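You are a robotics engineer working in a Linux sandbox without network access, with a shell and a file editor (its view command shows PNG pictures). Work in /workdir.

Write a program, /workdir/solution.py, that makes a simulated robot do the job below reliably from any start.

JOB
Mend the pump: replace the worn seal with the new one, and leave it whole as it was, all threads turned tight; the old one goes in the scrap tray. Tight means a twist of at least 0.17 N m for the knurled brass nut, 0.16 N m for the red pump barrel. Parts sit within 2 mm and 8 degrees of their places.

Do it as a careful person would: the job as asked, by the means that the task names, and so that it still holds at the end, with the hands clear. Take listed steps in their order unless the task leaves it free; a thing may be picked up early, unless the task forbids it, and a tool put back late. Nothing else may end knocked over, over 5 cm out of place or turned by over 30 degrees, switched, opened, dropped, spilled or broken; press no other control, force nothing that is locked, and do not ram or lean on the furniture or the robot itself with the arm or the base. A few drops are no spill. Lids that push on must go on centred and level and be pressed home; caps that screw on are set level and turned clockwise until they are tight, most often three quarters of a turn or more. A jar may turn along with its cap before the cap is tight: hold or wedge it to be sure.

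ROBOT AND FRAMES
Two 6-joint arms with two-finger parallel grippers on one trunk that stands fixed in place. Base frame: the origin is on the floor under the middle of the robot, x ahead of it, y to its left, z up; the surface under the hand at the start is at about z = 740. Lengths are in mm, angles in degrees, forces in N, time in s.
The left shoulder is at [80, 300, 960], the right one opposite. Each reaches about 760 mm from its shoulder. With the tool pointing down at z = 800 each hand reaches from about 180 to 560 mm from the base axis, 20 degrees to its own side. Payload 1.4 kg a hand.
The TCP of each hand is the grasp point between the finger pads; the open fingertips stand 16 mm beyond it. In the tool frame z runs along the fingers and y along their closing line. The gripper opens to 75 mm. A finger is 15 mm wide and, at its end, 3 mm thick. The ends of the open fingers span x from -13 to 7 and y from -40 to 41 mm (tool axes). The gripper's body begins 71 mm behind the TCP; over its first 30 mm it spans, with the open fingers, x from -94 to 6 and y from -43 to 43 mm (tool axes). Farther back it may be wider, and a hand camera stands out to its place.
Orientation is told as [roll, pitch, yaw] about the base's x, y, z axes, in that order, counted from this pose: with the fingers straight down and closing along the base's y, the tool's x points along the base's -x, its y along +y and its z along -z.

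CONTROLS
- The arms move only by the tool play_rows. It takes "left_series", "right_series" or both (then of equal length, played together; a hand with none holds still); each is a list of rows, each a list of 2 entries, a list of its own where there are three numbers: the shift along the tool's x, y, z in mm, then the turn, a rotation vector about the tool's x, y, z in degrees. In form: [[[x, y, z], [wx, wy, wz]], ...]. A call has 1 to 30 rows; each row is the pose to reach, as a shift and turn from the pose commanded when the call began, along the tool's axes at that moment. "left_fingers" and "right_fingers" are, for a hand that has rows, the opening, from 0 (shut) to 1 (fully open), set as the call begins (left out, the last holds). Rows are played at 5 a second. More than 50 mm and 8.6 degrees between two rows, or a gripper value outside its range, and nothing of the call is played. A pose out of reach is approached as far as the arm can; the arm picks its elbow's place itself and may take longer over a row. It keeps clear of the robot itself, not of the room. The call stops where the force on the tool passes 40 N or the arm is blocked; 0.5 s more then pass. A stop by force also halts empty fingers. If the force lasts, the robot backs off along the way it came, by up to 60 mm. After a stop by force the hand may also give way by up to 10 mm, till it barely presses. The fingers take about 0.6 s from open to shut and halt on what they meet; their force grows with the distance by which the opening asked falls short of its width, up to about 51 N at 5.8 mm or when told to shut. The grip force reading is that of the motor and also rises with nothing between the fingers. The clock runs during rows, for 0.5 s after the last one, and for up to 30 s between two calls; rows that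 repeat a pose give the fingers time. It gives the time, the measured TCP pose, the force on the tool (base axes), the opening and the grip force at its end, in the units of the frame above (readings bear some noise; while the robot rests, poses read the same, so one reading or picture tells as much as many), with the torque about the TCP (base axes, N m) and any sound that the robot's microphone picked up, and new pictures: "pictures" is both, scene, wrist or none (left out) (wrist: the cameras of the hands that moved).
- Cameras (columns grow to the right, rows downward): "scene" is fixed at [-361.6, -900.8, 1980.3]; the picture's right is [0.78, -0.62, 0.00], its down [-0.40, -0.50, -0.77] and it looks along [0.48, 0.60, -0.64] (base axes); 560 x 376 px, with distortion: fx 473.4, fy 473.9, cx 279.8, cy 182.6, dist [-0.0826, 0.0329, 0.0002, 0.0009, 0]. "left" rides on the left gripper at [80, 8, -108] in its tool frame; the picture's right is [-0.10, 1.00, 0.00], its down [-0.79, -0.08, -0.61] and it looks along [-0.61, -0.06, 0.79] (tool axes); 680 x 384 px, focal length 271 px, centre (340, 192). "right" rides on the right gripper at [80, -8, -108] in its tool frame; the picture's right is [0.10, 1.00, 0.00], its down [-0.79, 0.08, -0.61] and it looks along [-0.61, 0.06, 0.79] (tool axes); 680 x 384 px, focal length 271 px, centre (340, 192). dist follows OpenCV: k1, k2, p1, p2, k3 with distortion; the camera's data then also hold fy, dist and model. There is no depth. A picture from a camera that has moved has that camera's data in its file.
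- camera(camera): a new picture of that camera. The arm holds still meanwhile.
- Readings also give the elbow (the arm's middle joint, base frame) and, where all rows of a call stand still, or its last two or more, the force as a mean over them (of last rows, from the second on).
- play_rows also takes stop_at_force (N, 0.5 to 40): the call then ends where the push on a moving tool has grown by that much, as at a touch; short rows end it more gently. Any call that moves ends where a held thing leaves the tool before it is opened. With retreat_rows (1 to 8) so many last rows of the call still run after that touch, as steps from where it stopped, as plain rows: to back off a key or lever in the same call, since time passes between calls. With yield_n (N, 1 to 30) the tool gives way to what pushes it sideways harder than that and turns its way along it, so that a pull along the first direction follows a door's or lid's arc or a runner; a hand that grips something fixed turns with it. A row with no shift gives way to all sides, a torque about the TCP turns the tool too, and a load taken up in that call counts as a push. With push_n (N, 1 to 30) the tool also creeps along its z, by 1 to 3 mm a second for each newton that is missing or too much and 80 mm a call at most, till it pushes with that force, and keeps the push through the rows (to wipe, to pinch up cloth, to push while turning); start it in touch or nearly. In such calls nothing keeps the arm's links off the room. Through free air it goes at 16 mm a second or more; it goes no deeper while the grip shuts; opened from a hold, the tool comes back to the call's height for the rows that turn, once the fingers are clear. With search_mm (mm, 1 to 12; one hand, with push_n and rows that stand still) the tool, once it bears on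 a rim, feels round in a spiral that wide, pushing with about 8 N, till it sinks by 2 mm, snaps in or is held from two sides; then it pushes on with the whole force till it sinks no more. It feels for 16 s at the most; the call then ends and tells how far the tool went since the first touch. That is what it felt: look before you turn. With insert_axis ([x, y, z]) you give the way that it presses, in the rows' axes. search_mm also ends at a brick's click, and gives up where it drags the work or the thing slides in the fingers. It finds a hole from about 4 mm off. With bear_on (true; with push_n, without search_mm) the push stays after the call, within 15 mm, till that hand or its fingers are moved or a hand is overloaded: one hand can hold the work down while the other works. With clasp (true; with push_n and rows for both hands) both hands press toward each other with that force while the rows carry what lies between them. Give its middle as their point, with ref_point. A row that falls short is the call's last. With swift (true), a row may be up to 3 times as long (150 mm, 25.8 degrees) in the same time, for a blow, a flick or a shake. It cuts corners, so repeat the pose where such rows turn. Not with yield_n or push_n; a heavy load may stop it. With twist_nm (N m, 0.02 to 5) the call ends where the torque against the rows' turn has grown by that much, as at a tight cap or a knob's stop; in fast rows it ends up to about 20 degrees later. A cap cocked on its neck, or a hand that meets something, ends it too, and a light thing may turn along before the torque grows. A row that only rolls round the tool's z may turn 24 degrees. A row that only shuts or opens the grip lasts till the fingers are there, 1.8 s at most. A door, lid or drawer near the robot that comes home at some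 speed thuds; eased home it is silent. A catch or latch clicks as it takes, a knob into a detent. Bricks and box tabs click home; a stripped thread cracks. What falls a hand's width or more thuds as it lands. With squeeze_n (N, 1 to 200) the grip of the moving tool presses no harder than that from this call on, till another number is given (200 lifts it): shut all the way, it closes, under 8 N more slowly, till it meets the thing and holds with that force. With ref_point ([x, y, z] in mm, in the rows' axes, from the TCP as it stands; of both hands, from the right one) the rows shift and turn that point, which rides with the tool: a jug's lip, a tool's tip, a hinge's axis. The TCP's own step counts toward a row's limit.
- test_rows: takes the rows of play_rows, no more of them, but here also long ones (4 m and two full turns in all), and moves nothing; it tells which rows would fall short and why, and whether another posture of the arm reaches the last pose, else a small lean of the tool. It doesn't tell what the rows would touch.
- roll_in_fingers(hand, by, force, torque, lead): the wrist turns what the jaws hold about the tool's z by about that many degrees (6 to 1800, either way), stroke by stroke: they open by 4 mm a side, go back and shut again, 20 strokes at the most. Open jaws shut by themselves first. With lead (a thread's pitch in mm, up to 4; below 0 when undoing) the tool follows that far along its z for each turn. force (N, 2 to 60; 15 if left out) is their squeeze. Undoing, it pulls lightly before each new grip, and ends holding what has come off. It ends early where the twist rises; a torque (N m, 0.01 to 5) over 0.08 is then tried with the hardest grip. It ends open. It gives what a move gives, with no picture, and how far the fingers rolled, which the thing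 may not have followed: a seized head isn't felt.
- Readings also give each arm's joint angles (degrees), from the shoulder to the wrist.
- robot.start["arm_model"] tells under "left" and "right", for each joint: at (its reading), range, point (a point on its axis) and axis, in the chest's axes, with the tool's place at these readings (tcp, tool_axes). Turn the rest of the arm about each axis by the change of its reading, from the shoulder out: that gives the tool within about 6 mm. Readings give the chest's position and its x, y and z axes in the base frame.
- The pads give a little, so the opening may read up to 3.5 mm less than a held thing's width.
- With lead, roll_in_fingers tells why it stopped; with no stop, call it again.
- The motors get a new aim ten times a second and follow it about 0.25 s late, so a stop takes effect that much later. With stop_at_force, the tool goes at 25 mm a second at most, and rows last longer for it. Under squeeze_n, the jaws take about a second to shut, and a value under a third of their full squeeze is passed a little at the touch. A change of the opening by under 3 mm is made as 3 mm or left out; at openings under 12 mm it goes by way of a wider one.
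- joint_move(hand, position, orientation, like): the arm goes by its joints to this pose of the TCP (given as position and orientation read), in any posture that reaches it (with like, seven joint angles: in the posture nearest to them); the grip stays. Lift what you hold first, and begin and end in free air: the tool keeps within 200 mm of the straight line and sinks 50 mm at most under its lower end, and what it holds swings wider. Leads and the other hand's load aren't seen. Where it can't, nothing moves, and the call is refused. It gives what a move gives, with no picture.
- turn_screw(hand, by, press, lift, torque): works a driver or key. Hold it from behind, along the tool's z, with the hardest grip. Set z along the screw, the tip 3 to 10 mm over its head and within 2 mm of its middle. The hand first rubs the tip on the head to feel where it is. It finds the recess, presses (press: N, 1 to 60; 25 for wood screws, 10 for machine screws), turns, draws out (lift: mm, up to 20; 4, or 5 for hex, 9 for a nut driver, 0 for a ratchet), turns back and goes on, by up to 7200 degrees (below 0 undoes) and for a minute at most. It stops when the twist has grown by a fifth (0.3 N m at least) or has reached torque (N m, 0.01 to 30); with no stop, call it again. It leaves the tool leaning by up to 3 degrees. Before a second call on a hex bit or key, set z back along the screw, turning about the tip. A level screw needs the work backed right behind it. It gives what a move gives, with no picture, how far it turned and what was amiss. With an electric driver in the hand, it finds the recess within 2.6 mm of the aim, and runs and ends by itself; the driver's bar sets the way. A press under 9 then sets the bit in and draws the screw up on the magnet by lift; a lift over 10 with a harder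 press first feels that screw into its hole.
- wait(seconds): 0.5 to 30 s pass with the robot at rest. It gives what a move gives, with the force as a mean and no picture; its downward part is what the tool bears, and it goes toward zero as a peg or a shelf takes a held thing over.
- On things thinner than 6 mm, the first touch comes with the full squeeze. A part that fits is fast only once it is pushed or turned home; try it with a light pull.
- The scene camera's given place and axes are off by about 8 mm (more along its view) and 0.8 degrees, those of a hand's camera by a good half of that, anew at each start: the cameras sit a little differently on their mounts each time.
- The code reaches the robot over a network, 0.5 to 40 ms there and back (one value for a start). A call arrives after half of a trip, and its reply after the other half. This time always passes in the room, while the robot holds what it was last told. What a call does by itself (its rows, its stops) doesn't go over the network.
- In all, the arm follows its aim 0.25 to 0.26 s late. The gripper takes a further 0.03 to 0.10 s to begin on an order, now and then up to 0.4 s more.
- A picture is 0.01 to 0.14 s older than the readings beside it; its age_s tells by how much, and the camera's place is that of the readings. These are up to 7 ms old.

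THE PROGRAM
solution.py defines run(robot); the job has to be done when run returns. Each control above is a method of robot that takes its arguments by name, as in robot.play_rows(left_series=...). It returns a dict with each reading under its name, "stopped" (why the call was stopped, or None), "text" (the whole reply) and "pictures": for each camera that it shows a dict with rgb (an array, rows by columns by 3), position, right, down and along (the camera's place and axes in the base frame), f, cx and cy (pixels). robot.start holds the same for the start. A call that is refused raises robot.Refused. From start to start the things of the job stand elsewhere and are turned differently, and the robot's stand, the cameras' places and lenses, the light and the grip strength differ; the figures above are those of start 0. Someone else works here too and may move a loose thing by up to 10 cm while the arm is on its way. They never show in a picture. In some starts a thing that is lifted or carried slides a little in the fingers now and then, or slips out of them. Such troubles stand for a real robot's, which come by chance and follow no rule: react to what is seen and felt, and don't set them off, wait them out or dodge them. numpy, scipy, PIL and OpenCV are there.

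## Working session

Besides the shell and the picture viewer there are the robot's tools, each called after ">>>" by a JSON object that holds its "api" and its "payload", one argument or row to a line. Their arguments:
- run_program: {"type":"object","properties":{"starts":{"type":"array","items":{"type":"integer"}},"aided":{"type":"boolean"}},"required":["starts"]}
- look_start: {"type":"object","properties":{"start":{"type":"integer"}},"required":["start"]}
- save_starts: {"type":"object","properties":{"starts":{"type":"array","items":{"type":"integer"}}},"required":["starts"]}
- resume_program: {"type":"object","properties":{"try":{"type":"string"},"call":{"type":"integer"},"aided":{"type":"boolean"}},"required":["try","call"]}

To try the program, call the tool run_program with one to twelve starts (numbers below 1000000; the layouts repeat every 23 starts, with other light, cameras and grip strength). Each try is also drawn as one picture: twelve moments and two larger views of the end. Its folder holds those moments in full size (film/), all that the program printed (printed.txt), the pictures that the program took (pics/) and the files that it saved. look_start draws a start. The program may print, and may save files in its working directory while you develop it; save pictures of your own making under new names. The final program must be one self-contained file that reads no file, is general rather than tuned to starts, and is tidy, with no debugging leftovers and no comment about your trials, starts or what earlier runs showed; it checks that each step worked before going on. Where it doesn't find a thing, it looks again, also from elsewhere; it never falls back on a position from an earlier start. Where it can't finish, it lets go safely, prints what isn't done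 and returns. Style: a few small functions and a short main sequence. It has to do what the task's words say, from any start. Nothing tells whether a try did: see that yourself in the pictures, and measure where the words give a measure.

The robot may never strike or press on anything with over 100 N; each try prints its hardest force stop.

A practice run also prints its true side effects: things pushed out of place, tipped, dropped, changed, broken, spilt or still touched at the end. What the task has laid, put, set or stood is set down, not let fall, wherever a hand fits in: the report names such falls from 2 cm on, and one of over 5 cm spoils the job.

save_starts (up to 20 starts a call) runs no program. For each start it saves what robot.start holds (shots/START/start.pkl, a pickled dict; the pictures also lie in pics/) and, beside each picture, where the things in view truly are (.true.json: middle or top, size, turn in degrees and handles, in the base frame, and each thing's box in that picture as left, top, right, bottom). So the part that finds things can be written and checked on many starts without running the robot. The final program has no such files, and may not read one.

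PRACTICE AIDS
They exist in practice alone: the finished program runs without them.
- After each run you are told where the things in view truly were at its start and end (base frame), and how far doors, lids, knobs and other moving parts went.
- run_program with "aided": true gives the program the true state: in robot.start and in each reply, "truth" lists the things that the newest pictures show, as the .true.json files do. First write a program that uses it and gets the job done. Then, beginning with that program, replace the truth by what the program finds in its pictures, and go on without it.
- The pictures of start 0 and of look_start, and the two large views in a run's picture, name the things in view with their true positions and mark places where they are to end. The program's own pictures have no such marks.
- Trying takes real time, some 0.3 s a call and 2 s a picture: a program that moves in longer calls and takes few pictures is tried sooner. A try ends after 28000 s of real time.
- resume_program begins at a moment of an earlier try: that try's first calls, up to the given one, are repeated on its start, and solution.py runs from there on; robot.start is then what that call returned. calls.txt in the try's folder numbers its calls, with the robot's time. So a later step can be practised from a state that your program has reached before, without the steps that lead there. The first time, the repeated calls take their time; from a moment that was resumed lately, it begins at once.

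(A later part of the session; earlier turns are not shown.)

```bash
cd /workdir/dev && wc -l p1_base.py p2_hand.py p3_job.py dbg.py && cat p1_base.py
```

```text
  349 p1_base.py
  163 p2_hand.py
  465 p3_job.py
  114 dbg.py
 1091 total
"""Replaces the worn cup seal of a hand pump, guided by the hand cameras."""
from copy import copy
from dataclasses import dataclass

import cv2
import numpy as np
from numpy.linalg import norm
from scipy.optimize import least_squares
from scipy.spatial.transform import Rotation

TABLE = 740.0
UP = np.array([0.0, 0.0, 1.0])
DOWN = np.diag([-1.0, 1.0, -1.0])


class Trouble(Exception):
    """A step cannot be completed."""


class Slipped(Trouble):
    """The carried part has left the fingers."""


# ---------------------------------------------------------------- geometry

def turn(vector):
    return Rotation.from_rotvec(vector, degrees=True).as_matrix()


def angle(matrix):
    return Rotation.from_matrix(matrix).as_rotvec(degrees=True)


def bearing(vector):
    return np.degrees(np.arctan2(vector[1], vector[0]))


class Pose:
    def __init__(self, p=(0, 0, 0), R=np.eye(3)):
        self.p, self.R = np.array(p, float), R

    def __matmul__(self, other):
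        if isinstance(other, Pose):
            return Pose(self.p + self.R @ other.p, self.R @ other.R)
        return other @ self.R.T + self.p

    def inv(self):
        return Pose(-self.R.T @ self.p, self.R.T)

    def moved(self, shift, rotation=(0, 0, 0)):
        return Pose(self.p + shift, turn(rotation) @ self.R)

    def steps_to(self, other, mm, degrees=7.0):
        shift, rotation = other.p - self.p, angle(other.R @ self.R.T)
        n = int(max(1, np.ceil(norm(shift) / mm), np.ceil(norm(rotation) / degrees)))
        return [self.moved(shift * k / n, rotation * k / n) for k in range(1, n + 1)]


def upright(point, yaw=0.0):
    return Pose(point, turn(UP * yaw))


def grasp(tips, lean):
    """The tool in an upright part's frame, with the fingertips `tips` above the part's foot."""
    R = turn([0, -lean, 0]) @ DOWN
    return Pose(UP * tips - R @ [lean / 6 - 2, 0, 16], R)


def lathe(*profile, n=48):
    a = np.linspace(0, 2 * np.pi, n, endpoint=False)
    return np.vstack([np.c_[r * np.cos(a), r * np.sin(a), np.full(n, z)] for r, z in profile])


def box(xs, ys, zs):
    return np.stack(np.meshgrid(xs, ys, zs), -1).reshape(-1, 3).astype(float)


# ---------------------------------------------------------------- the things of the job
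# A body is (points of a convex shape, RGB weights that make it brighter than its background, layer);
# it hides the bodies of its own and of lower layers. A mark is (points, the colour to be seen there).

BLUE, BRIGHT, RED, DARK = (-1, 0, 1), (.5, .5, 0), (1, -1.6, 0), (-1, 0, .5)
GREEN, GREY, BRASS, SHADE = (-1, 1, 0), (-.4, 0, 1), (.2, 1, -1.8), (-.5, -.5, 0)


@dataclass(eq=False)
class Thing:
    name: str
    bodies: list
    marks: list
    bulk: list  # upright cylinders to keep clear of: x, y, radius, height


@dataclass(eq=False)
class Part(Thing):
    width: float
    seat: float  # height of its foot in the whole pump
    tips: float  # height of the fingertips above its foot, for carrying
    squeeze: float
    turning: float = 0  # the same height, for turning
    pitch: float = 0
    travel: float = 0  # length of its thread

    def pinched(self, width):
        """Its bodies between fingers that are so far apart."""
        scale = min(1, (width + .3) / self.width) if self is SEAL else 1
        return [(points * [1, scale, 1], colour, layer) for points, colour, layer in self.bodies]


def spot(colour, radius, z):
    return [(lathe((radius, z), (radius / 2, z), n=5), colour), (lathe((27, z), n=12), 'wood')]


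SEAL = Part('new seal', [(lathe((13, 0), (14, 1.5), (14.05, 9.5)), GREEN, 5)], spot('green', 10, 6), [(0, 0, 15, 10)],
            width=28, seat=115, tips=1.4, squeeze=1)
WORN = Part('worn seal', [(lathe((13.9, 1.5), (14.5, 10)), SHADE, 5)], spot('dark', 9, 7), [(0, 0, 15, 10)],
            width=29, seat=115, tips=1, squeeze=30)
SPREADER = Part('spreader', [(lathe((11, 0), (11, 16)), GREY, 5), (lathe((3.3, 16), n=16), SHADE, 6)],
                spot('grey', 8, 10), [(0, 0, 11, 16)], width=21, seat=118, tips=10.5, squeeze=30)
NUT = Part('nut', [(lathe((12.5, .7), (12.5, 9)), BRASS, 7), (lathe((3.3, 9), n=16), SHADE, 8)],
           spot('brass', 9, 6), [(0, 0, 13, 9)], width=25, seat=134, tips=1.4, squeeze=30, turning=-4, pitch=1, travel=6.3)
BARREL = Part('barrel', [(lathe((17.5, 0), (17.5, 13.4)), RED, 10), (lathe((16.6, 13.4), (16.6, 102.4)), RED, 10),
                         (lathe((18.1, 102.4), (18.1, 119.7), (16.6, 121.2)), DARK, 11),
                         (lathe((8, 121.2), (8, 128)), None, 12)],
              [(lathe((9, 5), (9, 40), (9, 80), n=4), 'red'), (lathe((9, 118), n=4), 'dark'), (lathe((34, 0), n=12), 'wood')],
              [(0, 0, 20, 128)], width=33, seat=50, tips=62, squeeze=200, turning=84, pitch=1.5, travel=4.6)
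PUMP = Thing('pump', [(box((-38, 38), (-62.4, 62.4), (1.2, 6.9)), BLUE, 0)]
             + [(lathe((4.35, 6.9), (4.35, 12), n=16) + bolt, BRIGHT, 0) for bolt in box((-28.3, 28.3), (-52.6, 52.6), 0)]
             + [(box(xs, (-23, 23), (7, 41)), None, 1) for xs in ((-27, -16), (16, 27))]
             + [(box((-12, 12), (-45, 45), (10, 35)), None, 1), (lathe((18, 35), (18, 50)), None, 1),
                (lathe((4, 50), (4, 108)), None, 2), (lathe((12.9, 108), (12.9, 114)), None, 2)],
             [(box((-31, 31), (-40, -30, 30, 40), 7), 'blue'), (lathe((8, 65), (8, 100), (8, 135), n=3), 'red'),
              (np.r_[box((-50, 50), (-50, 0, 50), 0), box((-25, 25), (-75, 75), 0)], 'wood')],
             [(0, 0, 20, 145), (0, -25, 30, 42), (0, 25, 30, 42)] + [(x, y, 12, 12) for x in (-28, 28) for y in (-52, 52)])
STUD = [(lathe((12.9, 114.8)), GREY, 3), (lathe((3.1, 115), (3.1, 138.4), (2.3, 141)), GREY, 4)]
STUD_TOP = 141.0
TRAY = Thing('scrap tray', [], [(box((-27, 0, 27), (-40, -14, 14, 40), 18), 'grey'),
                                (np.r_[box((-58, 58), (-40, 0, 40), 11), box((-25, 25), (-70, 70), 11)], 'wood')],
             [(0, -17, 44, 22), (0, 17, 44, 22)])

TIP = np.array([[6.4, 7.5, -11.2], [6.5, 2.65, 16], [5.7, .15, 16], [-4.65, .1, 16], [-17.1, .1, 1.9], [6.5, .1, -11.2]])
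SHANK = np.array([[6.4, 7.5, -11.2], [-17.1, .1, 1.9], [6.5, .1, -11.2], [7, 29, -65], [-60, 0, -46], [7, 0, -65], [-60, 29, -65]])
PALM = [(box((-94, 6), (-60, 60), (-100, -66)), None, 1)]


def placed(bodies, pose):
    return [(pose @ points, colour, layer) for points, colour, layer in bodies]


def fingers(width, sides=(-1, 1)):
    return [((points + [0, width / 2, 0]) * [1, side, 1], colour, layer)
            for points, colour, layer in ((TIP, DARK, 0), (SHANK, None, 1)) for side in sides]


def envelope(width):
    """Points on the underside of the fingers, the gripper's body and its camera."""
    across = np.linspace(-1, 1, 6)
    return np.r_[box((-5, 6), (-width / 2 - 3, width / 2 + 3), 16), box((-25, -10, 6), across * (width / 2 + 9), -10),
                 box(np.linspace(-60, 6, 4), across * (width / 2 + 20), -45),
                 box(np.linspace(-94, 6, 6), across * 55, -71), box((30, 60, 80, 100), (-12, 8, 28), -92)]


# ---------------------------------------------------------------- seeing

class View:
    """A white-balanced picture, the pose of its camera, and the regions that the hand hides."""

    def __init__(self, picture, gain, camera):
        self.rgb, self.camera = picture['rgb'] * np.float32(gain), camera
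        self.f, self.centre = picture['f'], np.array([picture['cx'], picture['cy']]) - .5
        self.masks, self.load, self.colours = [], [], None

    def seen_from(self, camera):
        view = copy(self)
        view.camera = camera
        return view

    def pixels(self, points):
        return self.f * points[..., :2] / np.maximum(points[..., 2:], 1) + self.centre

    def hull(self, points):
        return cv2.convexHull(self.pixels(points).astype(np.float32))

    def hulls(self, bodies, pose):
        return [self.hull(self.camera.inv() @ pose @ points) for points, _, _ in bodies]

    def classify(self):
        rgb = cv2.GaussianBlur(self.rgb, (0, 0), .8)
        r, g, b = np.log(rgb + 4).transpose(2, 0, 1)
        r, b, light = r - g, b - g, rgb.mean(2)
        seen = np.pad(np.ones(np.array(light.shape) - 2, np.uint8), 1)
        for hull in self.masks + self.load:
            cv2.fillConvexPoly(seen, np.int32(hull), 0)
        colours = dict(wood=(abs(r - .28) < .09) & (abs(b + .42) < .12) & (light > 50), green=(r < -.3) & (b < -.35),
                       brass=(abs(r - .45) < .35) & (b < -.9), red=r > .95, blue=(r < .03) & (b > -.1),
                       grey=(abs(r - .1) < .1) & (b > -.3) & (light > 55), dark=(abs(r - .3) < .3) & (light < 65))
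        return {name: pixels & (seen > 0) for name, pixels in colours.items()}

    def shows(self, colour, points):
        self.colours = self.colours or self.classify()
        image = self.colours[colour]
        uv = np.clip(np.round(self.pixels(self.camera.inv() @ points)), 0, np.array(image.shape[::-1]) - 1).astype(int)
        return image[uv[..., 1], uv[..., 0]]

    def search(self, marks, places):
        """Score and pose of the place where the picture best shows the marks' colours."""
        best = 0, None
        for yaw in range(-90, 90, 10):
            left, score = places, np.ones(len(places))
            for points, colour in marks:
                score = score * self.shows(colour, left[:, None] + upright((0, 0, 0), yaw) @ points).mean(1)
                left, score = left[score > .15], score[score > .15]
            if len(left) and score.max() > best[0]:
                top = left[np.argmax(score)]
                best = score.max(), upright(left[(score > .9 * score.max()) & (norm(left - top, axis=1) < 20)].mean(0), yaw)
        return best

    def outline(self, bodies, pose, step=2.5):
        """Visible outline samples of each body: its contrast image, model points, outward normals."""
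        seen = [pose @ points for points, _, _ in bodies]
        hulls = [self.hull(points) for points in seen]
        for k, (points, colour, layer) in enumerate(bodies):
            if colour is None:
                continue
            uv = self.pixels(seen[k])
            i = cv2.convexHull(uv.astype(np.float32), returnPoints=False).ravel()
            j = np.roll(i, -1)
            side = uv[j] - uv[i]
            length = norm(side, axis=1)
            ends = np.r_[0, np.cumsum(length)]
            s = np.arange(step / 2, ends[-1], max(step, ends[-1] / 400))
            e = np.searchsorted(ends, s) - 1
            t = ((s - ends[e]) / length[e])[:, None]
            model = points[i[e]] * (1 - t) + points[j[e]] * t
            normal = np.c_[side[e, 1], -side[e, 0]] / length[e, None]
            uv = self.pixels(pose @ model)
            free = np.all((uv > 3) & (uv < np.array(self.rgb.shape[1::-1]) - 4), axis=1)
            before = [hulls[m] for m, body in enumerate(bodies) if m != k and body[2] >= max(layer, 1)]
            for hull in self.masks + self.load + before:
                free &= np.array([cv2.pointPolygonTest(hull, point, True) < -2 for point in uv.tolist()], bool)
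            if free.sum() > 1:
                yield self.rgb @ np.float32(colour), model[free], normal[free]

    @staticmethod
    def edges(image, uv, normal, reach):
        """The steepest fall of the image along each normal, and whether it is a clear edge."""
        s = np.arange(-reach - 1.5, reach + 1.6, .5)
        profile = 0
        for along in (-1, 0, 1):
            at = np.float32((uv + along * normal[:, ::-1] * [-1, 1])[:, None] + s[:, None] * normal[:, None])
            profile = profile + cv2.remap(image, at, None, cv2.INTER_LINEAR, borderMode=cv2.BORDER_REPLICATE) / 3
        fall = (profile[:, :-4] + profile[:, 1:-3] - profile[:, 3:-1] - profile[:, 4:]) / 2
        s = s[2:-2]
        k = 1 + np.argmax((fall * np.exp(-.5 * (s / reach) ** 2))[:, 1:-1], axis=1)
        a, b, c = (fall[np.arange(len(k)), k + d] for d in (-1, 0, 1))
        offset = s[k] + .5 * np.clip((a - c) / np.minimum(2 * (a - 2 * b + c), -1e-6), -1, 1)
        return uv + offset[:, None] * normal, b > max(2, .3 * np.median(b))

    def best_shift(self, bodies, pose, span):
        score = np.zeros((2 * span + 1, 2 * span + 1))
        score[span, span] = 1
        for image, model, normal in self.outline(bodies, pose, 4):
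            image = cv2.GaussianBlur(image, (0, 0), 1.5)
            gx, gy = (np.pad(cv2.Sobel(image, -1, *d) / 8, span) for d in ((1, 0), (0, 1)))
            for (u, v), n in zip(np.round(self.pixels(pose @ model)).astype(int), normal):
                window = np.s_[v:v + 2 * span + 1, u:u + 2 * span + 1]
                score += np.clip(-gx[window] * n[0] - gy[window] * n[1], -3, 6)
        return np.array(np.unravel_index(np.argmax(score), score.shape)[::-1]) - span

    def planes(self, bodies, pose, reach):
        """For each outline sample: its model point, the plane of the edge near it (scaled to pixels), and its clarity."""
        pose = self.camera.inv() @ pose
        for image, model, normal in self.outline(bodies, pose):
            found, clear = self.edges(image, self.pixels(pose @ model), normal, reach)
            across = np.c_[normal * self.f, ((self.centre - found) * normal).sum(1)] / (pose @ model)[:, 2:] @ self.camera.R.T
            yield model, across, across @ self.camera.p, clear

    def fit(self, bodies, guess, mm, degrees, span, *others):
        """The pose near the guess where the bodies' outline meets the edges, and the share that does."""
        spread = np.r_[np.broadcast_to(mm, 3), np.broadcast_to(degrees, 3)]
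        pose = lambda d: guess.moved(d[:3], d[3:])
        soft = lambda e: np.sign(e) * np.sqrt(np.log1p(e * e))
        seen = self.camera.inv() @ guess
        shift = self.best_shift(bodies, seen, span) * (seen @ bodies[0][0])[:, 2].mean() / self.f
        d = np.r_[self.camera.R[:, :2] @ shift, 0, 0, 0]
        for reach in (6, 4, 2.5, 2):
            samples = [sample for view in (self, *others) for sample in view.planes(bodies, pose(d), reach)]
            if not samples:
                return guess, 0.0
            model, across, offset, clear = map(np.concatenate, zip(*samples))
            miss = lambda d: ((pose(d) @ model * across).sum(1) - offset)[clear]
            d = least_squares(lambda d: np.r_[soft(miss(d) * 5 / reach), d / spread], d).x
        return pose(d), np.sum(abs(miss(d)) < .7) / len(model)


# ---------------------------------------------------------------- the arm

class Arm:
    """Kinematics of one arm, from the model that the robot gives."""

    def __init__(self, start, side):
        model = start['arm_model'][side]
        self.used = [k for k, axis in enumerate(model['axis']) if any(axis)]
        chest = Pose(start['chest position'], np.array(start['chest axes']).T)
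        self.points = chest @ np.array(model['point'])[self.used]
        self.axes = np.array(model['axis'])[self.used] @ chest.R.T
        self.axes /= norm(self.axes, axis=1)[:, None]
        self.rest, self.limits = np.array(model['at'])[self.used], np.array(model['range'])[self.used]
        self.tool = chest @ Pose(model['tcp'], Rotation.from_matrix(np.array(model['tool_axes']).T).as_matrix())

    def forward(self, q):
        """Tool pose and Jacobian."""
        link, points, axes = Pose(), [], []
        for point, axis, R in zip(self.points, self.axes, turn(self.axes * (q - self.rest)[:, None])):
            points.append(link @ point)
            axes.append(link.R @ axis)
            link = link @ Pose(point - R @ point, R)
        tool = link @ self.tool
        return tool, np.c_[np.radians(np.cross(axes, tool.p - np.array(points))), axes].T

    def solve(self, pose, q, margin=0.0):
        """Joint angles for the pose, or None if it is out of reach."""
        for _ in range(15):
            tool, jacobian = self.forward(q)
            miss = np.r_[pose.p - tool.p, angle(pose.R @ tool.R.T)]
            if norm(miss) < .01:
                return q
            step = np.linalg.lstsq(jacobian, miss, rcond=None)[0]
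            q = np.clip(q + step * min(1, 40 / abs(step).max()), *(self.limits + [margin, -margin]).T)
        return None

    def reaches(self, pose):
        q = self.solve(pose, self.rest, 3)
        return q is not None and q[2] < 160

    def outward(self, point):
        return bearing(point - self.points[0])

    def drawn_in(self, pose):
        """The pose, moved towards the shoulder as far as it takes to reach it."""
        inward = turn(UP * self.outward(pose.p)) @ [-1, 0, 0]
        for distance in range(0, 150, 6):
            if self.reaches(pose.moved(inward * distance)):
                return pose.moved(inward * distance)
        raise Trouble('a pose is out of reach')

    def angles(self, pose, q):
        q = self.solve(pose, q)
        return self.solve(self.drawn_in(pose), self.rest, 3) if q is None else q
```

```bash
cd /workdir/dev && cat p2_hand.py
```

```text
class Hand:
    """One hand. Poses are true ones; `error` and `twist` tell them from what the motors read."""

    FRICTION = np.array([.3, .6, .5, .4, .5, .45])
    SOFTNESS = np.degrees(np.degrees(1e-3)) / np.array([80, 80, 80, 10, 10, 10])
    SHIVER = np.array([.6, 2, -1.6, 1.5, 1.5, .8])
    FINE = [1, 3, 4]
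    WOOD = np.array([150, 112, 72])

    def __init__(self, robot, side):
        self.robot, self.side, self.arm = robot, side, Arm(robot.start, side)
        self.error, self.twist, self.gain = Pose(), Pose(), 1
        self.held = self.hold = None
        self.note(robot.start)
        self.aim, self.goal, self.lead, self.sag = self.read, self.read, np.zeros(6), np.zeros(6)
        picture = robot.start['pictures'][side]
        axes = Rotation.from_matrix(np.array([picture['right'], picture['down'], picture['along']]).T)
        self.mount = self.read.inv() @ Pose(picture['position'], axes.as_matrix())

    def note(self, reply):
        value = lambda name: np.array(reply[f'{self.side}_{name}'], float)
        self.read = Pose(value('position'), Rotation.from_euler('xyz', value('orientation'), degrees=True).as_matrix() @ DOWN)
        self.width, self.torque, self.q = value('width'), value('torque'), value('joint angles')[self.arm.used]
        self.stopped = reply['stopped']
        if 'commanded pose is now the measured' in reply['text']:
            self.aim, self.goal, self.lead = self.read, self.read, np.zeros(6)

    def as_true(self, pose):
        pose = pose @ self.twist
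        return Pose(pose.p + self.error.p, self.error.R @ pose.R)

    def as_read(self, pose):
        return Pose(pose.p - self.error.p, self.error.R.T @ pose.R) @ self.twist.inv()

    @property
    def pose(self):
        return self.as_true(self.read)

    @property
    def part(self):
        return self.pose @ self.hold.inv()

    def correct(self, true):
        read = self.read @ self.twist
        self.error = Pose(true.p - read.p, true.R @ read.R.T)

    def reaches(self, pose):
        return self.arm.reaches(self.as_read(pose))

    def play(self, aims, opening=None, **options):
        if opening is not None:
            options[self.side + '_fingers'] = min(opening / 75, 1)
        aims = [step for a, b in zip([self.aim, *aims], aims) for step in a.steps_to(b, 48, 8.4)]
        for first in range(0, len(aims), 30):
            rows = [self.aim.inv() @ aim for aim in aims[first:first + 30]]
            self.aim = aims[first + len(rows) - 1]
            options[self.side + '_series'] = [[row.p.tolist(), angle(row.R).tolist()] for row in rows]
            self.note(self.robot.play_rows(**options))
            if self.held and self.width < 8:
                part, self.held = self.held, None
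                raise Slipped(f'the {part.name} slipped from the fingers')
            if self.stopped:
                break

    def go(self, *poses, mm=25.0, degrees=7.0, push=0.0, **options):
        """Straight moves. Each joint is led by the dead band of its friction, and by what a downward push bends it."""
        path, aims = [self.goal], []
        for pose in poses:
            path += path[-1].steps_to(self.as_read(pose), mm, degrees)
        q = self.arm.angles(self.goal, self.q)
        for pose in path[1:]:
            before, q = q, self.arm.angles(pose, q)
            self.lead = self.lead + (np.sign(q - before) * self.FRICTION - self.lead) * (1 - np.exp(-abs(q - before) / .3))
            bend = -push * self.leverage(q)[2] * self.SOFTNESS if push else 0
            aims.append(self.arm.forward(q + self.lead + bend)[0])
        self.goal = self.arm.forward(q)[0]
        self.play(aims, **options)

    def shiver(self, q, amplitude):
        """Comes to the joint angles with a fading shiver, which frees joints from their friction, and learns their sag."""
        self.goal, shaken = self.arm.forward(q)[0], amplitude != 0
        middle = q + self.lead + self.sag * shaken
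        self.play([self.arm.forward(middle + amplitude * (1 - k / 12) * (-1) ** k)[0] for k in range(13)])
        self.sag = np.clip(self.sag + .6 * shaken * (q - self.arm.angles(self.read, self.q)), -.7, .7)

    def settle(self, pose, within):
        """Fine positioning by all joints; it needs a few millimetres of room all round."""
        pose = self.as_read(pose)
        for _ in range(3):
            if norm(pose.p - self.read.p) > within:
                self.lead = np.zeros(6)
                self.shiver(self.arm.angles(pose, self.q), self.SHIVER)

    def leverage(self, q):
        """How the held part's foot moves with each joint."""
        tool, jacobian = self.arm.forward(q)
        return jacobian[:3] + np.radians(np.cross(jacobian[3:].T, tool.R @ self.hold.inv().p)).T

    def trim(self, shift):
        """Moves the held part's foot by a few millimetres: sideways by the wrist, up or down by the shoulder."""
        q = self.arm.angles(self.read, self.q)
        q[self.FINE] += np.linalg.solve(self.leverage(q)[:, self.FINE], shift)
        self.lead = self.FRICTION * [0, -np.sign(shift[2]), 0, 0, 0, 0]
        self.shiver(q, self.SHIVER * [0, 0, 0, 1, 1, 0])

    def sink(self, depth):
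        """Lowers the held part by the shoulder alone, so that no other joint jerks."""
        q, aim = self.arm.angles(self.read, self.q), self.arm.angles(self.aim, self.q)
        q[1] -= depth / self.leverage(q)[2, 1]
        self.goal, self.lead = self.arm.forward(q)[0], self.FRICTION * [0, np.sign(depth), 0, 0, 0, 0]
        self.play([self.arm.forward(np.r_[aim[0], q1, aim[2:]])[0] for q1 in np.linspace(aim[1], q[1] + self.lead[1], 7)[1:]])

    def travel(self, pose, above, opening=None):
        """Up, across at a safe height, and down."""
        points = envelope(75) if self.held is None else np.r_[envelope(75), [self.hold.inv().p]]
        lifted = lambda pose: pose.moved(UP * max(0, TABLE + above - (pose @ points)[:, 2].min()))
        start, end = (self.arm.angles(self.as_read(lifted(end)), self.arm.rest) for end in (self.as_true(self.goal), pose))
        across = [lifted(self.as_true(self.arm.forward(q)[0])) for q in np.linspace(start, end, 5)]
        self.go(lifted(self.as_true(self.goal)))
        self.go(*across, pose, opening=opening)

    def grip(self, part, hold, squeeze):
        """Shuts the fingers and tells whether the part is between them."""
        self.play([self.aim], 0, squeeze_n=squeeze)
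        if -(16 if part is SEAL else 4.5) < self.width - part.width < 4.5:
            self.held, self.hold = part, hold
        return self.held is not None

    def release(self, room=20):
        self.held = None
        self.play([self.aim], float(self.width) + room)

    def relax(self):
        """Takes the strain off the arm."""
        self.goal, self.lead = self.read, np.zeros(6)
        self.play(self.aim.steps_to(self.read, 10))

    def look(self):
        """A new view. It also tells whether the held part has slid in the fingers."""
        view = View(self.robot.camera(camera=self.side)['pictures'][self.side], self.gain, self.pose @ self.mount)
        view.masks = view.hulls(fingers(self.width) + PALM, self.pose)
        if self.held:
            bodies = self.held.pinched(self.width)
            found, share = view.seen_from(self.hold @ self.mount).fit(bodies, Pose(), (2, .5, 1), (.01, 3, .01), 14)
            if share > .6 and norm(angle(found.R)) > 6:
                self.hold = found.inv() @ self.hold
            elif share > .6 and norm(found.p) > 1.6:
                self.hold = Pose(-found.p) @ self.hold
            view.load = view.hulls(bodies, self.part)
        return view

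    def calibrate(self):
        """Finds the camera's white balance and its true place on the hand, seeing the fingers before the bare table."""
        self.gain = self.gain * self.WOOD / np.median(self.look().rgb[:110, 200:480], axis=(0, 1))
        view = self.look().seen_from(Pose())
        view.masks = []
        fits = [view.fit(fingers(self.width), self.mount.inv().moved([0, 0, depth]), 6, .5, 12) for depth in (-8, 0, 8)]
        tool, share = max(fits, key=lambda fit: fit[1])
        if share > .75:
            self.mount = tool.inv()
        return share > .75
```

```bash
cd /workdir/dev && cat p3_job.py
```

```text
# ---------------------------------------------------------------- the bench

SIDE_YAW = -5
WATCHER_REST = upright((310, -360, TABLE)) @ grasp(200, 0)


class Bench:
    """What is where: the pump, the parts on it, and the loose things on the table."""

    OUTLOOKS = [((300, 290, 215), -10, 8), ((330, 130, 235), -25, 15), ((390, -10, 215), -45, 15),
                ((440, 270, 200), -25, 22), ((330, 30, 215), 20, 15), ((420, 330, 200), -75, 15)]
    PLACES = box(np.arange(220, 680, 4), np.arange(-260, 440, 4), TABLE)

    def __init__(self, hand, watcher):
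        self.hand, self.watcher, self.lean = hand, watcher, 15
        self.mounted = {part: part.seat for part in (WORN, SPREADER, NUT, BARREL)}
        self.poses = {}

    def on_axis(self, z, yaw=None):
        pump = self.poses[PUMP].p
        return upright(pump + UP * z, self.hand.arm.outward(pump) if yaw is None else yaw)

    def travel(self, pose, opening=None):
        self.hand.travel(pose, 195 if BARREL in self.mounted else 158, opening)

    def pump_bodies(self):
        parts = [body for part, z in self.mounted.items() for body in placed(part.bodies, Pose(UP * z))]
        return PUMP.bodies + STUD + parts

    def anchor(self, view, degrees=3.0, span=22):
        """Corrects the view's camera pose by the pump, and tells whether the pump was seen."""
        seen, share = view.fit(self.pump_bodies(), self.poses[PUMP], 12, degrees, span)
        if share > .5:
            view.camera = self.poses[PUMP] @ seen.inv() @ view.camera
        return share > .5

    def locate(self, degrees=3.0, hand=None):
        """Corrects a hand's pose by the pump, and returns the view that did."""
        hand = hand or self.hand
        for span in (22, 45):
            view = hand.look()
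            if self.anchor(view, degrees, span):
                hand.correct(view.camera @ hand.mount.inv())
                return view
        raise Trouble('the pump is not seen')

    def watch(self):
        """Brings the other hand, fingers shut, to where its camera sees the rod from the side."""
        for yaw in range(85, 40, -10):
            post = self.on_axis(195, yaw) @ upright((-275, 0, 0), -30) @ Pose((124, 0, 0)) @ grasp(0, 30)
            if self.watcher.reaches(post):
                break
        self.watcher.go(post, opening=0)
        for _ in range(2):
            self.locate(hand=self.watcher)

    def unwatch(self):
        self.watcher.go(WATCHER_REST)

    def sight(self):
        """Where the held part's foot is from the foot of the pump, as the two cameras see it."""
        hand = self.hand
        near, side = self.locate(1), self.watcher.look()
        near.load = []
        side.masks += side.hulls(fingers(hand.width, [-1]) + PALM, hand.pose)
        tilt = 2 if hand.held is BARREL else .01
        found, share = near.fit(hand.held.pinched(hand.width), hand.part, 3, (tilt, tilt, .01), 0, side)
        if share > .5:
            hand.hold = found.inv() @ hand.pose
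        return hand.part.p - self.poses[PUMP].p

    def gauge(self, part, z):
        """The height of a part that sits on the rod at about that height."""
        self.mounted.pop(part, None)
        views = self.locate(1), self.watcher.look()
        for view in views:
            view.masks += view.hulls(SEAL.bodies, self.on_axis(SEAL.seat)) if part is SPREADER else []
        fits = [views[0].fit(part.bodies, self.on_axis(z + dz), (.3, .3, 4), .01, 0, views[1]) for dz in (0, 4, 9, 15, 22)]
        found, share = max(fits, key=lambda fit: fit[1])
        if share < .45:
            raise Slipped(f'the {part.name} is not on the rod')
        self.mounted[part] = found.p[2] - TABLE
        return self.mounted[part]

    def outlooks(self):
        for (x, y, z), yaw, lean in self.OUTLOOKS:
            self.travel(upright((x, y, TABLE), yaw) @ grasp(z, lean), None if self.hand.held else 75)
            yield self.hand.look()

    def find_pump(self):
        hand = self.hand
        for view in self.outlooks():
            score, guess = view.search(PUMP.marks, self.PLACES)
            seen, share = view.fit(self.pump_bodies(), guess, 25, 6, 20) if score > .25 else (None, 0)
            if share > .6:
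                break
        else:
            raise Trouble('the pump is not found')
        self.poses[PUMP] = upright([*seen.p[:2], TABLE], bearing(seen.R[:, 0]))
        hand.correct(self.poses[PUMP] @ seen.inv() @ hand.pose)
        far_read, far_true = hand.read.p, hand.pose.p
        self.travel(self.on_axis(195).moved(-20 * self.on_axis(0).R[:, 0]) @ grasp(0, 22))
        self.locate()
        slew = bearing(far_read - hand.read.p) - bearing(far_true - hand.pose.p)
        shift = upright(hand.read.p * [1, 1, 0], slew) @ Pose(hand.pose.p * [-1, -1, 0])
        self.poses[PUMP], true = shift @ self.poses[PUMP], shift @ hand.pose
        hand.twist = Pose((-44, 0, 0)) @ upright((0, 0, 0), angle(hand.read.R.T @ true.R)[2]) @ Pose((44, 0, 0))
        hand.correct(true)

    def survey(self, wanted=None):
        """Looks over the table for the loose things until the wanted one is seen."""
        views, scores = [], {}
        for view in self.outlooks():
            self.anchor(view)
            views.append(view)
            for thing in (TRAY, SEAL, BARREL, NUT, SPREADER, WORN if wanted is WORN else TRAY):
                if thing not in self.mounted and thing is not self.hand.held:
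                    score, pose = view.search(thing.marks, self.PLACES)
                    if score > scores.get(thing, .5):
                        scores[thing], self.poses[thing] = score, pose
            if len(views) > 1 and TRAY in self.poses and (wanted is None or wanted in scores):
                return views
        raise Trouble(f'the {(wanted or TRAY).name} is not found')

    def bulk(self, *others):
        """Middles, radii and heights of all things but those named."""
        rows = np.array([[*(pose @ np.array([x, y, 0]))[:2], radius, height] for thing, pose in self.poses.items()
                         if thing not in others for x, y, radius, height in thing.bulk])
        return rows[:, :2], rows[:, 2], rows[:, 3]

    def approach(self, point, holds, opening, *others):
        """A frame at the point and a hold with which the hand comes down to it unhindered."""
        hand, (middles, radii, heights) = self.hand, self.bulk(*others)

        def gap(pose):
            points = (pose @ envelope(opening))[:, None]
            return np.maximum(norm(points[..., :2] - middles, axis=2) - radii, points[..., 2] - TABLE - heights).min()

        for hold in holds:
            for room in (35, 22, 12):
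                for yaw in sorted(range(-105, 106, 15), key=abs):
                    frame = upright(point, hand.arm.outward(point) + yaw)
                    pose = frame @ hold
                    if gap(pose) > room and hand.reaches(pose) and all(
                            gap(hand.arm.drawn_in(pose.moved(UP * z))) > room for z in (60, 110)):
                        return frame, hold
        raise Trouble('no free way for the hand')

    def free_place(self, part):
        """A bare place on the table, away from other things."""
        views = self.survey()
        places = box(np.arange(280, 420, 10), np.arange(-40, 380, 10), TABLE)
        around = places[:, None] + lathe((5, 0), (22, 0), (40, 0), (60, 0), n=12)
        places = places[np.any([view.shows('wood', around) for view in views], axis=0).all(1)]
        if not len(places):
            raise Trouble(f'no free place for the {part.name}')
        middles, radii, heights = self.bulk(part)
        room = norm(places[:, None, :2] - middles, axis=2) - radii - .7 * np.maximum(heights, part.bulk[0][3])
        liked = self.poses[PUMP].p + ([-80, 260, 0] if part is BARREL else [-150, 0, 0])
        return places[np.argmax(np.minimum(room.min(1), 50) - .15 * norm(places - liked, axis=1))]

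    def recheck(self, thing, close=False):
        """Looks at a loose thing from near by and tells how far it is from where it was thought to be."""
        view, before = self.hand.look(), self.poses[thing]
        score, pose = (1, before) if close else view.search(thing.marks, self.PLACES[norm(self.PLACES - before.p, axis=1) < 60])
        if score > .35 and thing.bodies:
            pose, score = view.fit(thing.bodies, upright(pose.p), (10, 10, 3), (.7, .7, .01), 12)
        if score <= .35:
            return np.inf
        self.poses[thing] = upright(pose.p, bearing(pose.R[:, 0]))
        return norm(pose.p - before.p)


# ---------------------------------------------------------------- at the table

LEANS = (15, 22, 28, 35)
BARREL_LEAN = 30
TIGHT = .28


def pick(bench, part):
    """Takes a loose part from the table."""
    hand, opening = bench.hand, part.width + 20
    holds = [grasp(part.tips, lean) for lean in ((BARREL_LEAN,) if part is BARREL else LEANS)]
    for attempt in range(5):
        if attempt or part not in bench.poses:
            bench.survey(part)
        frame, hold = bench.approach(bench.poses[part].p, holds, opening, part)
        over = lambda z: Pose(bench.poses[part].p + UP * z, frame.R)
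        bench.travel(over(65) @ hold, opening)
        if bench.recheck(part) > 25:
            continue
        hand.go(over(18) @ hold, mm=15)
        if bench.recheck(part, close=True) > 8:
            continue
        hand.settle(over(14 if part.tips < 3 else 0) @ hold, 2)
        if bench.recheck(part, close=True) > 5:
            continue
        if part.tips < 3:
            hand.go(over(-6) @ hold, mm=4)
        hand.play([hand.aim] * 2, part.width - 2.6, squeeze_n=200)
        if hand.grip(part, grasp(part.tips, -angle(frame.R.T @ hand.pose.R @ DOWN)[1]), part.squeeze):
            hand.go(over(50) @ hold, mm=12)
            hand.look()
            del bench.poses[part]
            return
        hand.release(opening)
    raise Trouble(f'the {part.name} cannot be taken')


def set_down(bench, frame, hold):
    """Lowers the held part till it or the fingertips bear on what is below, and lets go."""
    hand, part = bench.hand, bench.hand.held
    low = max(0, -(hold @ envelope(0))[:, 2].min())
    bench.travel(frame.moved(UP * (low + 25)) @ hold)
    hand.go(frame.moved(UP * (low - 6)) @ hold, mm=4)
    hand.relax()
    hand.release(20 if part is BARREL else 12)
    hand.go(frame.moved(UP * 70) @ hold, mm=12)
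    bench.poses[part] = frame


def park(bench, place):
    part = bench.hand.held
    set_down(bench, *bench.approach(place, [bench.hand.hold], part.width + 20, part))


def scrap(bench):
    """Lays the held seal in the tray."""
    holds = [grasp(WORN.tips, lean) for lean in LEANS]
    for _ in range(4):
        frame, hold = bench.approach(bench.poses[TRAY].p + UP * 4, holds, 42, TRAY, WORN)
        bench.travel(frame.moved(UP * 80) @ hold)
        if bench.recheck(TRAY) < 25:
            return set_down(bench, Pose(bench.poses[TRAY].p + UP * 4, frame.R), hold)
        bench.survey(TRAY)
    raise Trouble('the scrap tray is not found')


# ---------------------------------------------------------------- at the pump

def foot(bench):
    """Height of the held part's foot above the table."""
    return bench.hand.part.p[2] - TABLE


def seize(bench, part, hold, squeeze, yaw=None):
    """Grips a part on the pump; the open fingers are already near it."""
    hand = bench.hand
    for _ in range(3):
        bench.locate()
        hand.settle(bench.on_axis(bench.mounted[part], yaw) @ hold, 2.5)
        if hand.grip(part, hold, squeeze):
            return
        hand.release(part.width + 24)
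    raise Trouble(f'the {part.name} cannot be gripped')


def reach_for(bench, part, hold, yaw=None):
    """Brings the open fingers down round a part on the pump."""
    hand = bench.hand
    top = 188 if BARREL in bench.mounted else 152
    bench.travel(bench.on_axis(top + 16 - hold.p[2], yaw) @ hold, part.width + 24)
    bench.locate()
    hand.go(bench.on_axis(bench.mounted[part] + 2, yaw) @ hold, mm=12)


def stroke(bench, hold, z):
    """The clockwise and the anticlockwise end of the widest turning stroke."""
    yaws = bench.hand.arm.outward(bench.poses[PUMP].p) + np.arange(-75, 76, 15)
    yaws = [yaw for yaw in yaws if bench.hand.reaches(bench.on_axis(z + 12, yaw) @ hold)]
    if len(yaws) < 4:
        raise Trouble('the pump is out of reach')
    return yaws[0], yaws[-1]


def swing(bench, z, hold, yaw, **options):
    """Turns the hand about the rod."""
    hand = bench.hand
    now = bearing((hand.as_true(hand.goal) @ hold.inv()).R[:, 0])
    yaws = np.linspace(now, yaw, 2 + int(abs(yaw - now) / (2 * options.get('degrees', 7))))[1:]
    hand.go(*[bench.on_axis(z, yaw) @ hold for yaw in yaws], **options)


def follows(bench, z, lift=14):
    """Whether the gripped part follows a light pull."""
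    hand, before = bench.hand, foot(bench)
    yaw = bearing(hand.part.R[:, 0])
    hand.go(bench.on_axis(z + lift, yaw) @ hand.hold, mm=7)
    if foot(bench) > before + 6:
        return True
    hand.go(bench.on_axis(z, yaw) @ hand.hold, mm=7)
    return False


def unscrew(bench, part):
    """Turns the part, stroke by stroke, till it follows a light pull."""
    hand, hold = bench.hand, grasp(part.turning, bench.lean)
    first, last = stroke(bench, hold, part.seat + part.travel)
    advance = part.pitch * (last - first) / 360
    reach_for(bench, part, hold, first)
    for done in np.arange(advance, 1.6 * part.travel, advance):
        seize(bench, part, hold, 200, first)
        z = bench.mounted[part] = part.seat + min(done, part.travel)
        swing(bench, z, hold, last)
        if done > .6 * part.travel and follows(bench, z, 14 if done < 1.2 * part.travel else 30):
            return
        hand.release(24)
        swing(bench, z, hold, first)
    raise Trouble(f'the {part.name} does not come loose')


def draw_off(bench, part):
    """Lifts the gripped part clear of the rod."""
    hand = bench.hand
    yaw = bearing(hand.part.R[:, 0])
    for z in (160, 180, 205):
        hand.go(bench.on_axis(z, yaw) @ hand.hold, mm=8)
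        if foot(bench) > 147:
            del bench.mounted[part]
            return
    raise Trouble(f'the {part.name} does not come off')


def take_off(bench, part):
    hand = bench.hand
    place = None if part is WORN else bench.free_place(part)
    if part.pitch:
        unscrew(bench, part)
    if part is BARREL:
        hand.go(bench.on_axis(bench.mounted[part], bearing(hand.part.R[:, 0])) @ hand.hold, mm=7)
        hand.release(24)
    if not hand.held:
        hold = grasp(part.tips, BARREL_LEAN if part is BARREL else bench.lean)
        reach_for(bench, part, hold)
        seize(bench, part, hold, part.squeeze)
    draw_off(bench, part)
    scrap(bench) if part is WORN else park(bench, place)


def land(bench, top):
    """Sets the held part down on what reaches up to that height, and tells whether it sits centred there."""
    hand, room = bench.hand, 1.0 * (bench.hand.held is BARREL)
    bench.sight()
    hand.settle(bench.on_axis(top + 13, SIDE_YAW) @ hand.hold, 2.5)
    for attempt in range(7):
        offset, arc = bench.sight() - UP * top, hand.leverage(hand.q)[:, 1]
        high = offset[2] > 6
        shift = arc * (4 if high else offset[2]) / arc[2] - offset
        if not high and norm(shift[:2]) < .4 + room + .1 * attempt:
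            break
        hand.trim(shift * [1, 1, high])
    hand.sink(max(1, offset[2] + 2))
    hand.trim(np.zeros(3))
    for _ in range(3):
        if hand.held is SEAL and hand.width < 27:
            hand.sink(1.5)
            hand.trim(np.zeros(3))
    return norm(bench.sight()[:2]) < 1.5 + 1.5 * room and (hand.held is not SEAL or hand.width >= 27)


def press(bench, z):
    """Pushes the held part down the rod, harder only while it sticks, and tells whether it got to that height."""
    hand, push, step = bench.hand, 4, 1
    hand.play([hand.aim], 0, squeeze_n=200)
    while foot(bench) > z + 3:
        before = foot(bench)
        hand.go(bench.on_axis(max(z, before - step), SIDE_YAW) @ hand.hold, mm=4, push=push)
        bench.locate(1)
        if push > 30 or norm((hand.part.p - bench.poses[PUMP].p)[:2]) > 4.5:
            return False
        push, step = (push + 4, 1) if foot(bench) > before - 3 else (push, 25)
    for push in (push + 2, push / 2 + 1, 3):
        hand.go(bench.on_axis(z, SIDE_YAW) @ hand.hold, push=push)
    return True


def slip_on(bench, part):
    """Slides the held part down the rod, to its seat or to the start of its thread."""
    hand = bench.hand
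    top = NUT.seat + 9 if part is BARREL else STUD_TOP
    bench.travel(bench.on_axis(top + 18, SIDE_YAW) @ hand.hold)
    bench.watch()
    for _ in range(4):
        if land(bench, top) and press(bench, part.seat + part.travel):
            return
        hand.relax()
        hand.play([hand.aim], 0, squeeze_n=part.squeeze)
        hand.go(bench.on_axis(top + 22, SIDE_YAW) @ hand.hold, mm=6)
    raise Trouble(f'the {part.name} does not go on')


def tighten(bench, z, idle):
    """Turns on in small steps while the twist rises, and tells whether it has come to TIGHT."""
    hand = bench.hand
    yaw = bearing(hand.part.R[:, 0])
    for step in range(1, 16):
        hand.go(bench.on_axis(z, yaw - 2.5 * step) @ hand.hold)
        hand.play([hand.aim] * 4)
        twist = hand.torque[2] - idle
        if twist > TIGHT or twist < .06 and step > 2:
            break
    return twist > TIGHT


def screw_on(bench, part):
    """Starts the thread of the held part, runs it down stroke by stroke and turns it tight."""
    hand, z = bench.hand, part.seat + part.travel
    bench.unwatch()
    swing(bench, z, hand.hold, stroke(bench, hand.hold, z)[0], push=4, twist_nm=.3)
    if follows(bench, z):
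        raise Trouble(f'the thread of the {part.name} does not take')
    hold, idle = grasp(part.turning, bench.lean), []
    first, last = stroke(bench, hold, z)
    advance = part.pitch * (last - first) / 360
    for done in np.arange(advance, 2 * part.travel, advance):
        z = bench.mounted[part] = part.seat + max(0, part.travel - done)
        hand.release(24)
        swing(bench, z, hold, last)
        seize(bench, part, hold, 200, last)
        swing(bench, z, hold, first, twist_nm=.25)
        if not hand.stopped:
            idle.append(hand.torque[2])
        elif tighten(bench, z, np.median(idle or [.12])):
            return hand.relax()
    raise Trouble(f'the {part.name} does not come tight')


def put_on(bench, part):
    hand = bench.hand
    pick(bench, part)
    slip_on(bench, part)
    if part.pitch:
        screw_on(bench, part)
    hold, yaw = hand.hold, bearing(hand.part.R[:, 0])
    hand.release(20)
    hand.go(bench.on_axis(part.seat + 45, yaw) @ hold, mm=10)
    bench.mounted[part] = part.seat
    bench.travel(bench.on_axis(205 if part is BARREL else 165, SIDE_YAW) @ grasp(0, 22))
    bench.watch()
    bench.gauge(part, part.seat)
    bench.unwatch()


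def prepare(robot):
    hand, watcher = Hand(robot, 'left'), Hand(robot, 'right')
    for each, side in ((watcher, -1), (hand, 1)):
        for x, y in ((290, 320), (270, 260), (270, 380)):
            each.go(upright((x, y * side, TABLE)) @ grasp(130, -6), opening=75)
            if each.calibrate():
                break
    bench = Bench(hand, watcher)
    bench.unwatch()
    bench.find_pump()
    return bench


def run(robot):
    bench = prepare(robot)
    for part in (BARREL, NUT, SPREADER, WORN):
        take_off(bench, part)
    for part in (SEAL, SPREADER, NUT, BARREL):
        put_on(bench, part)
```

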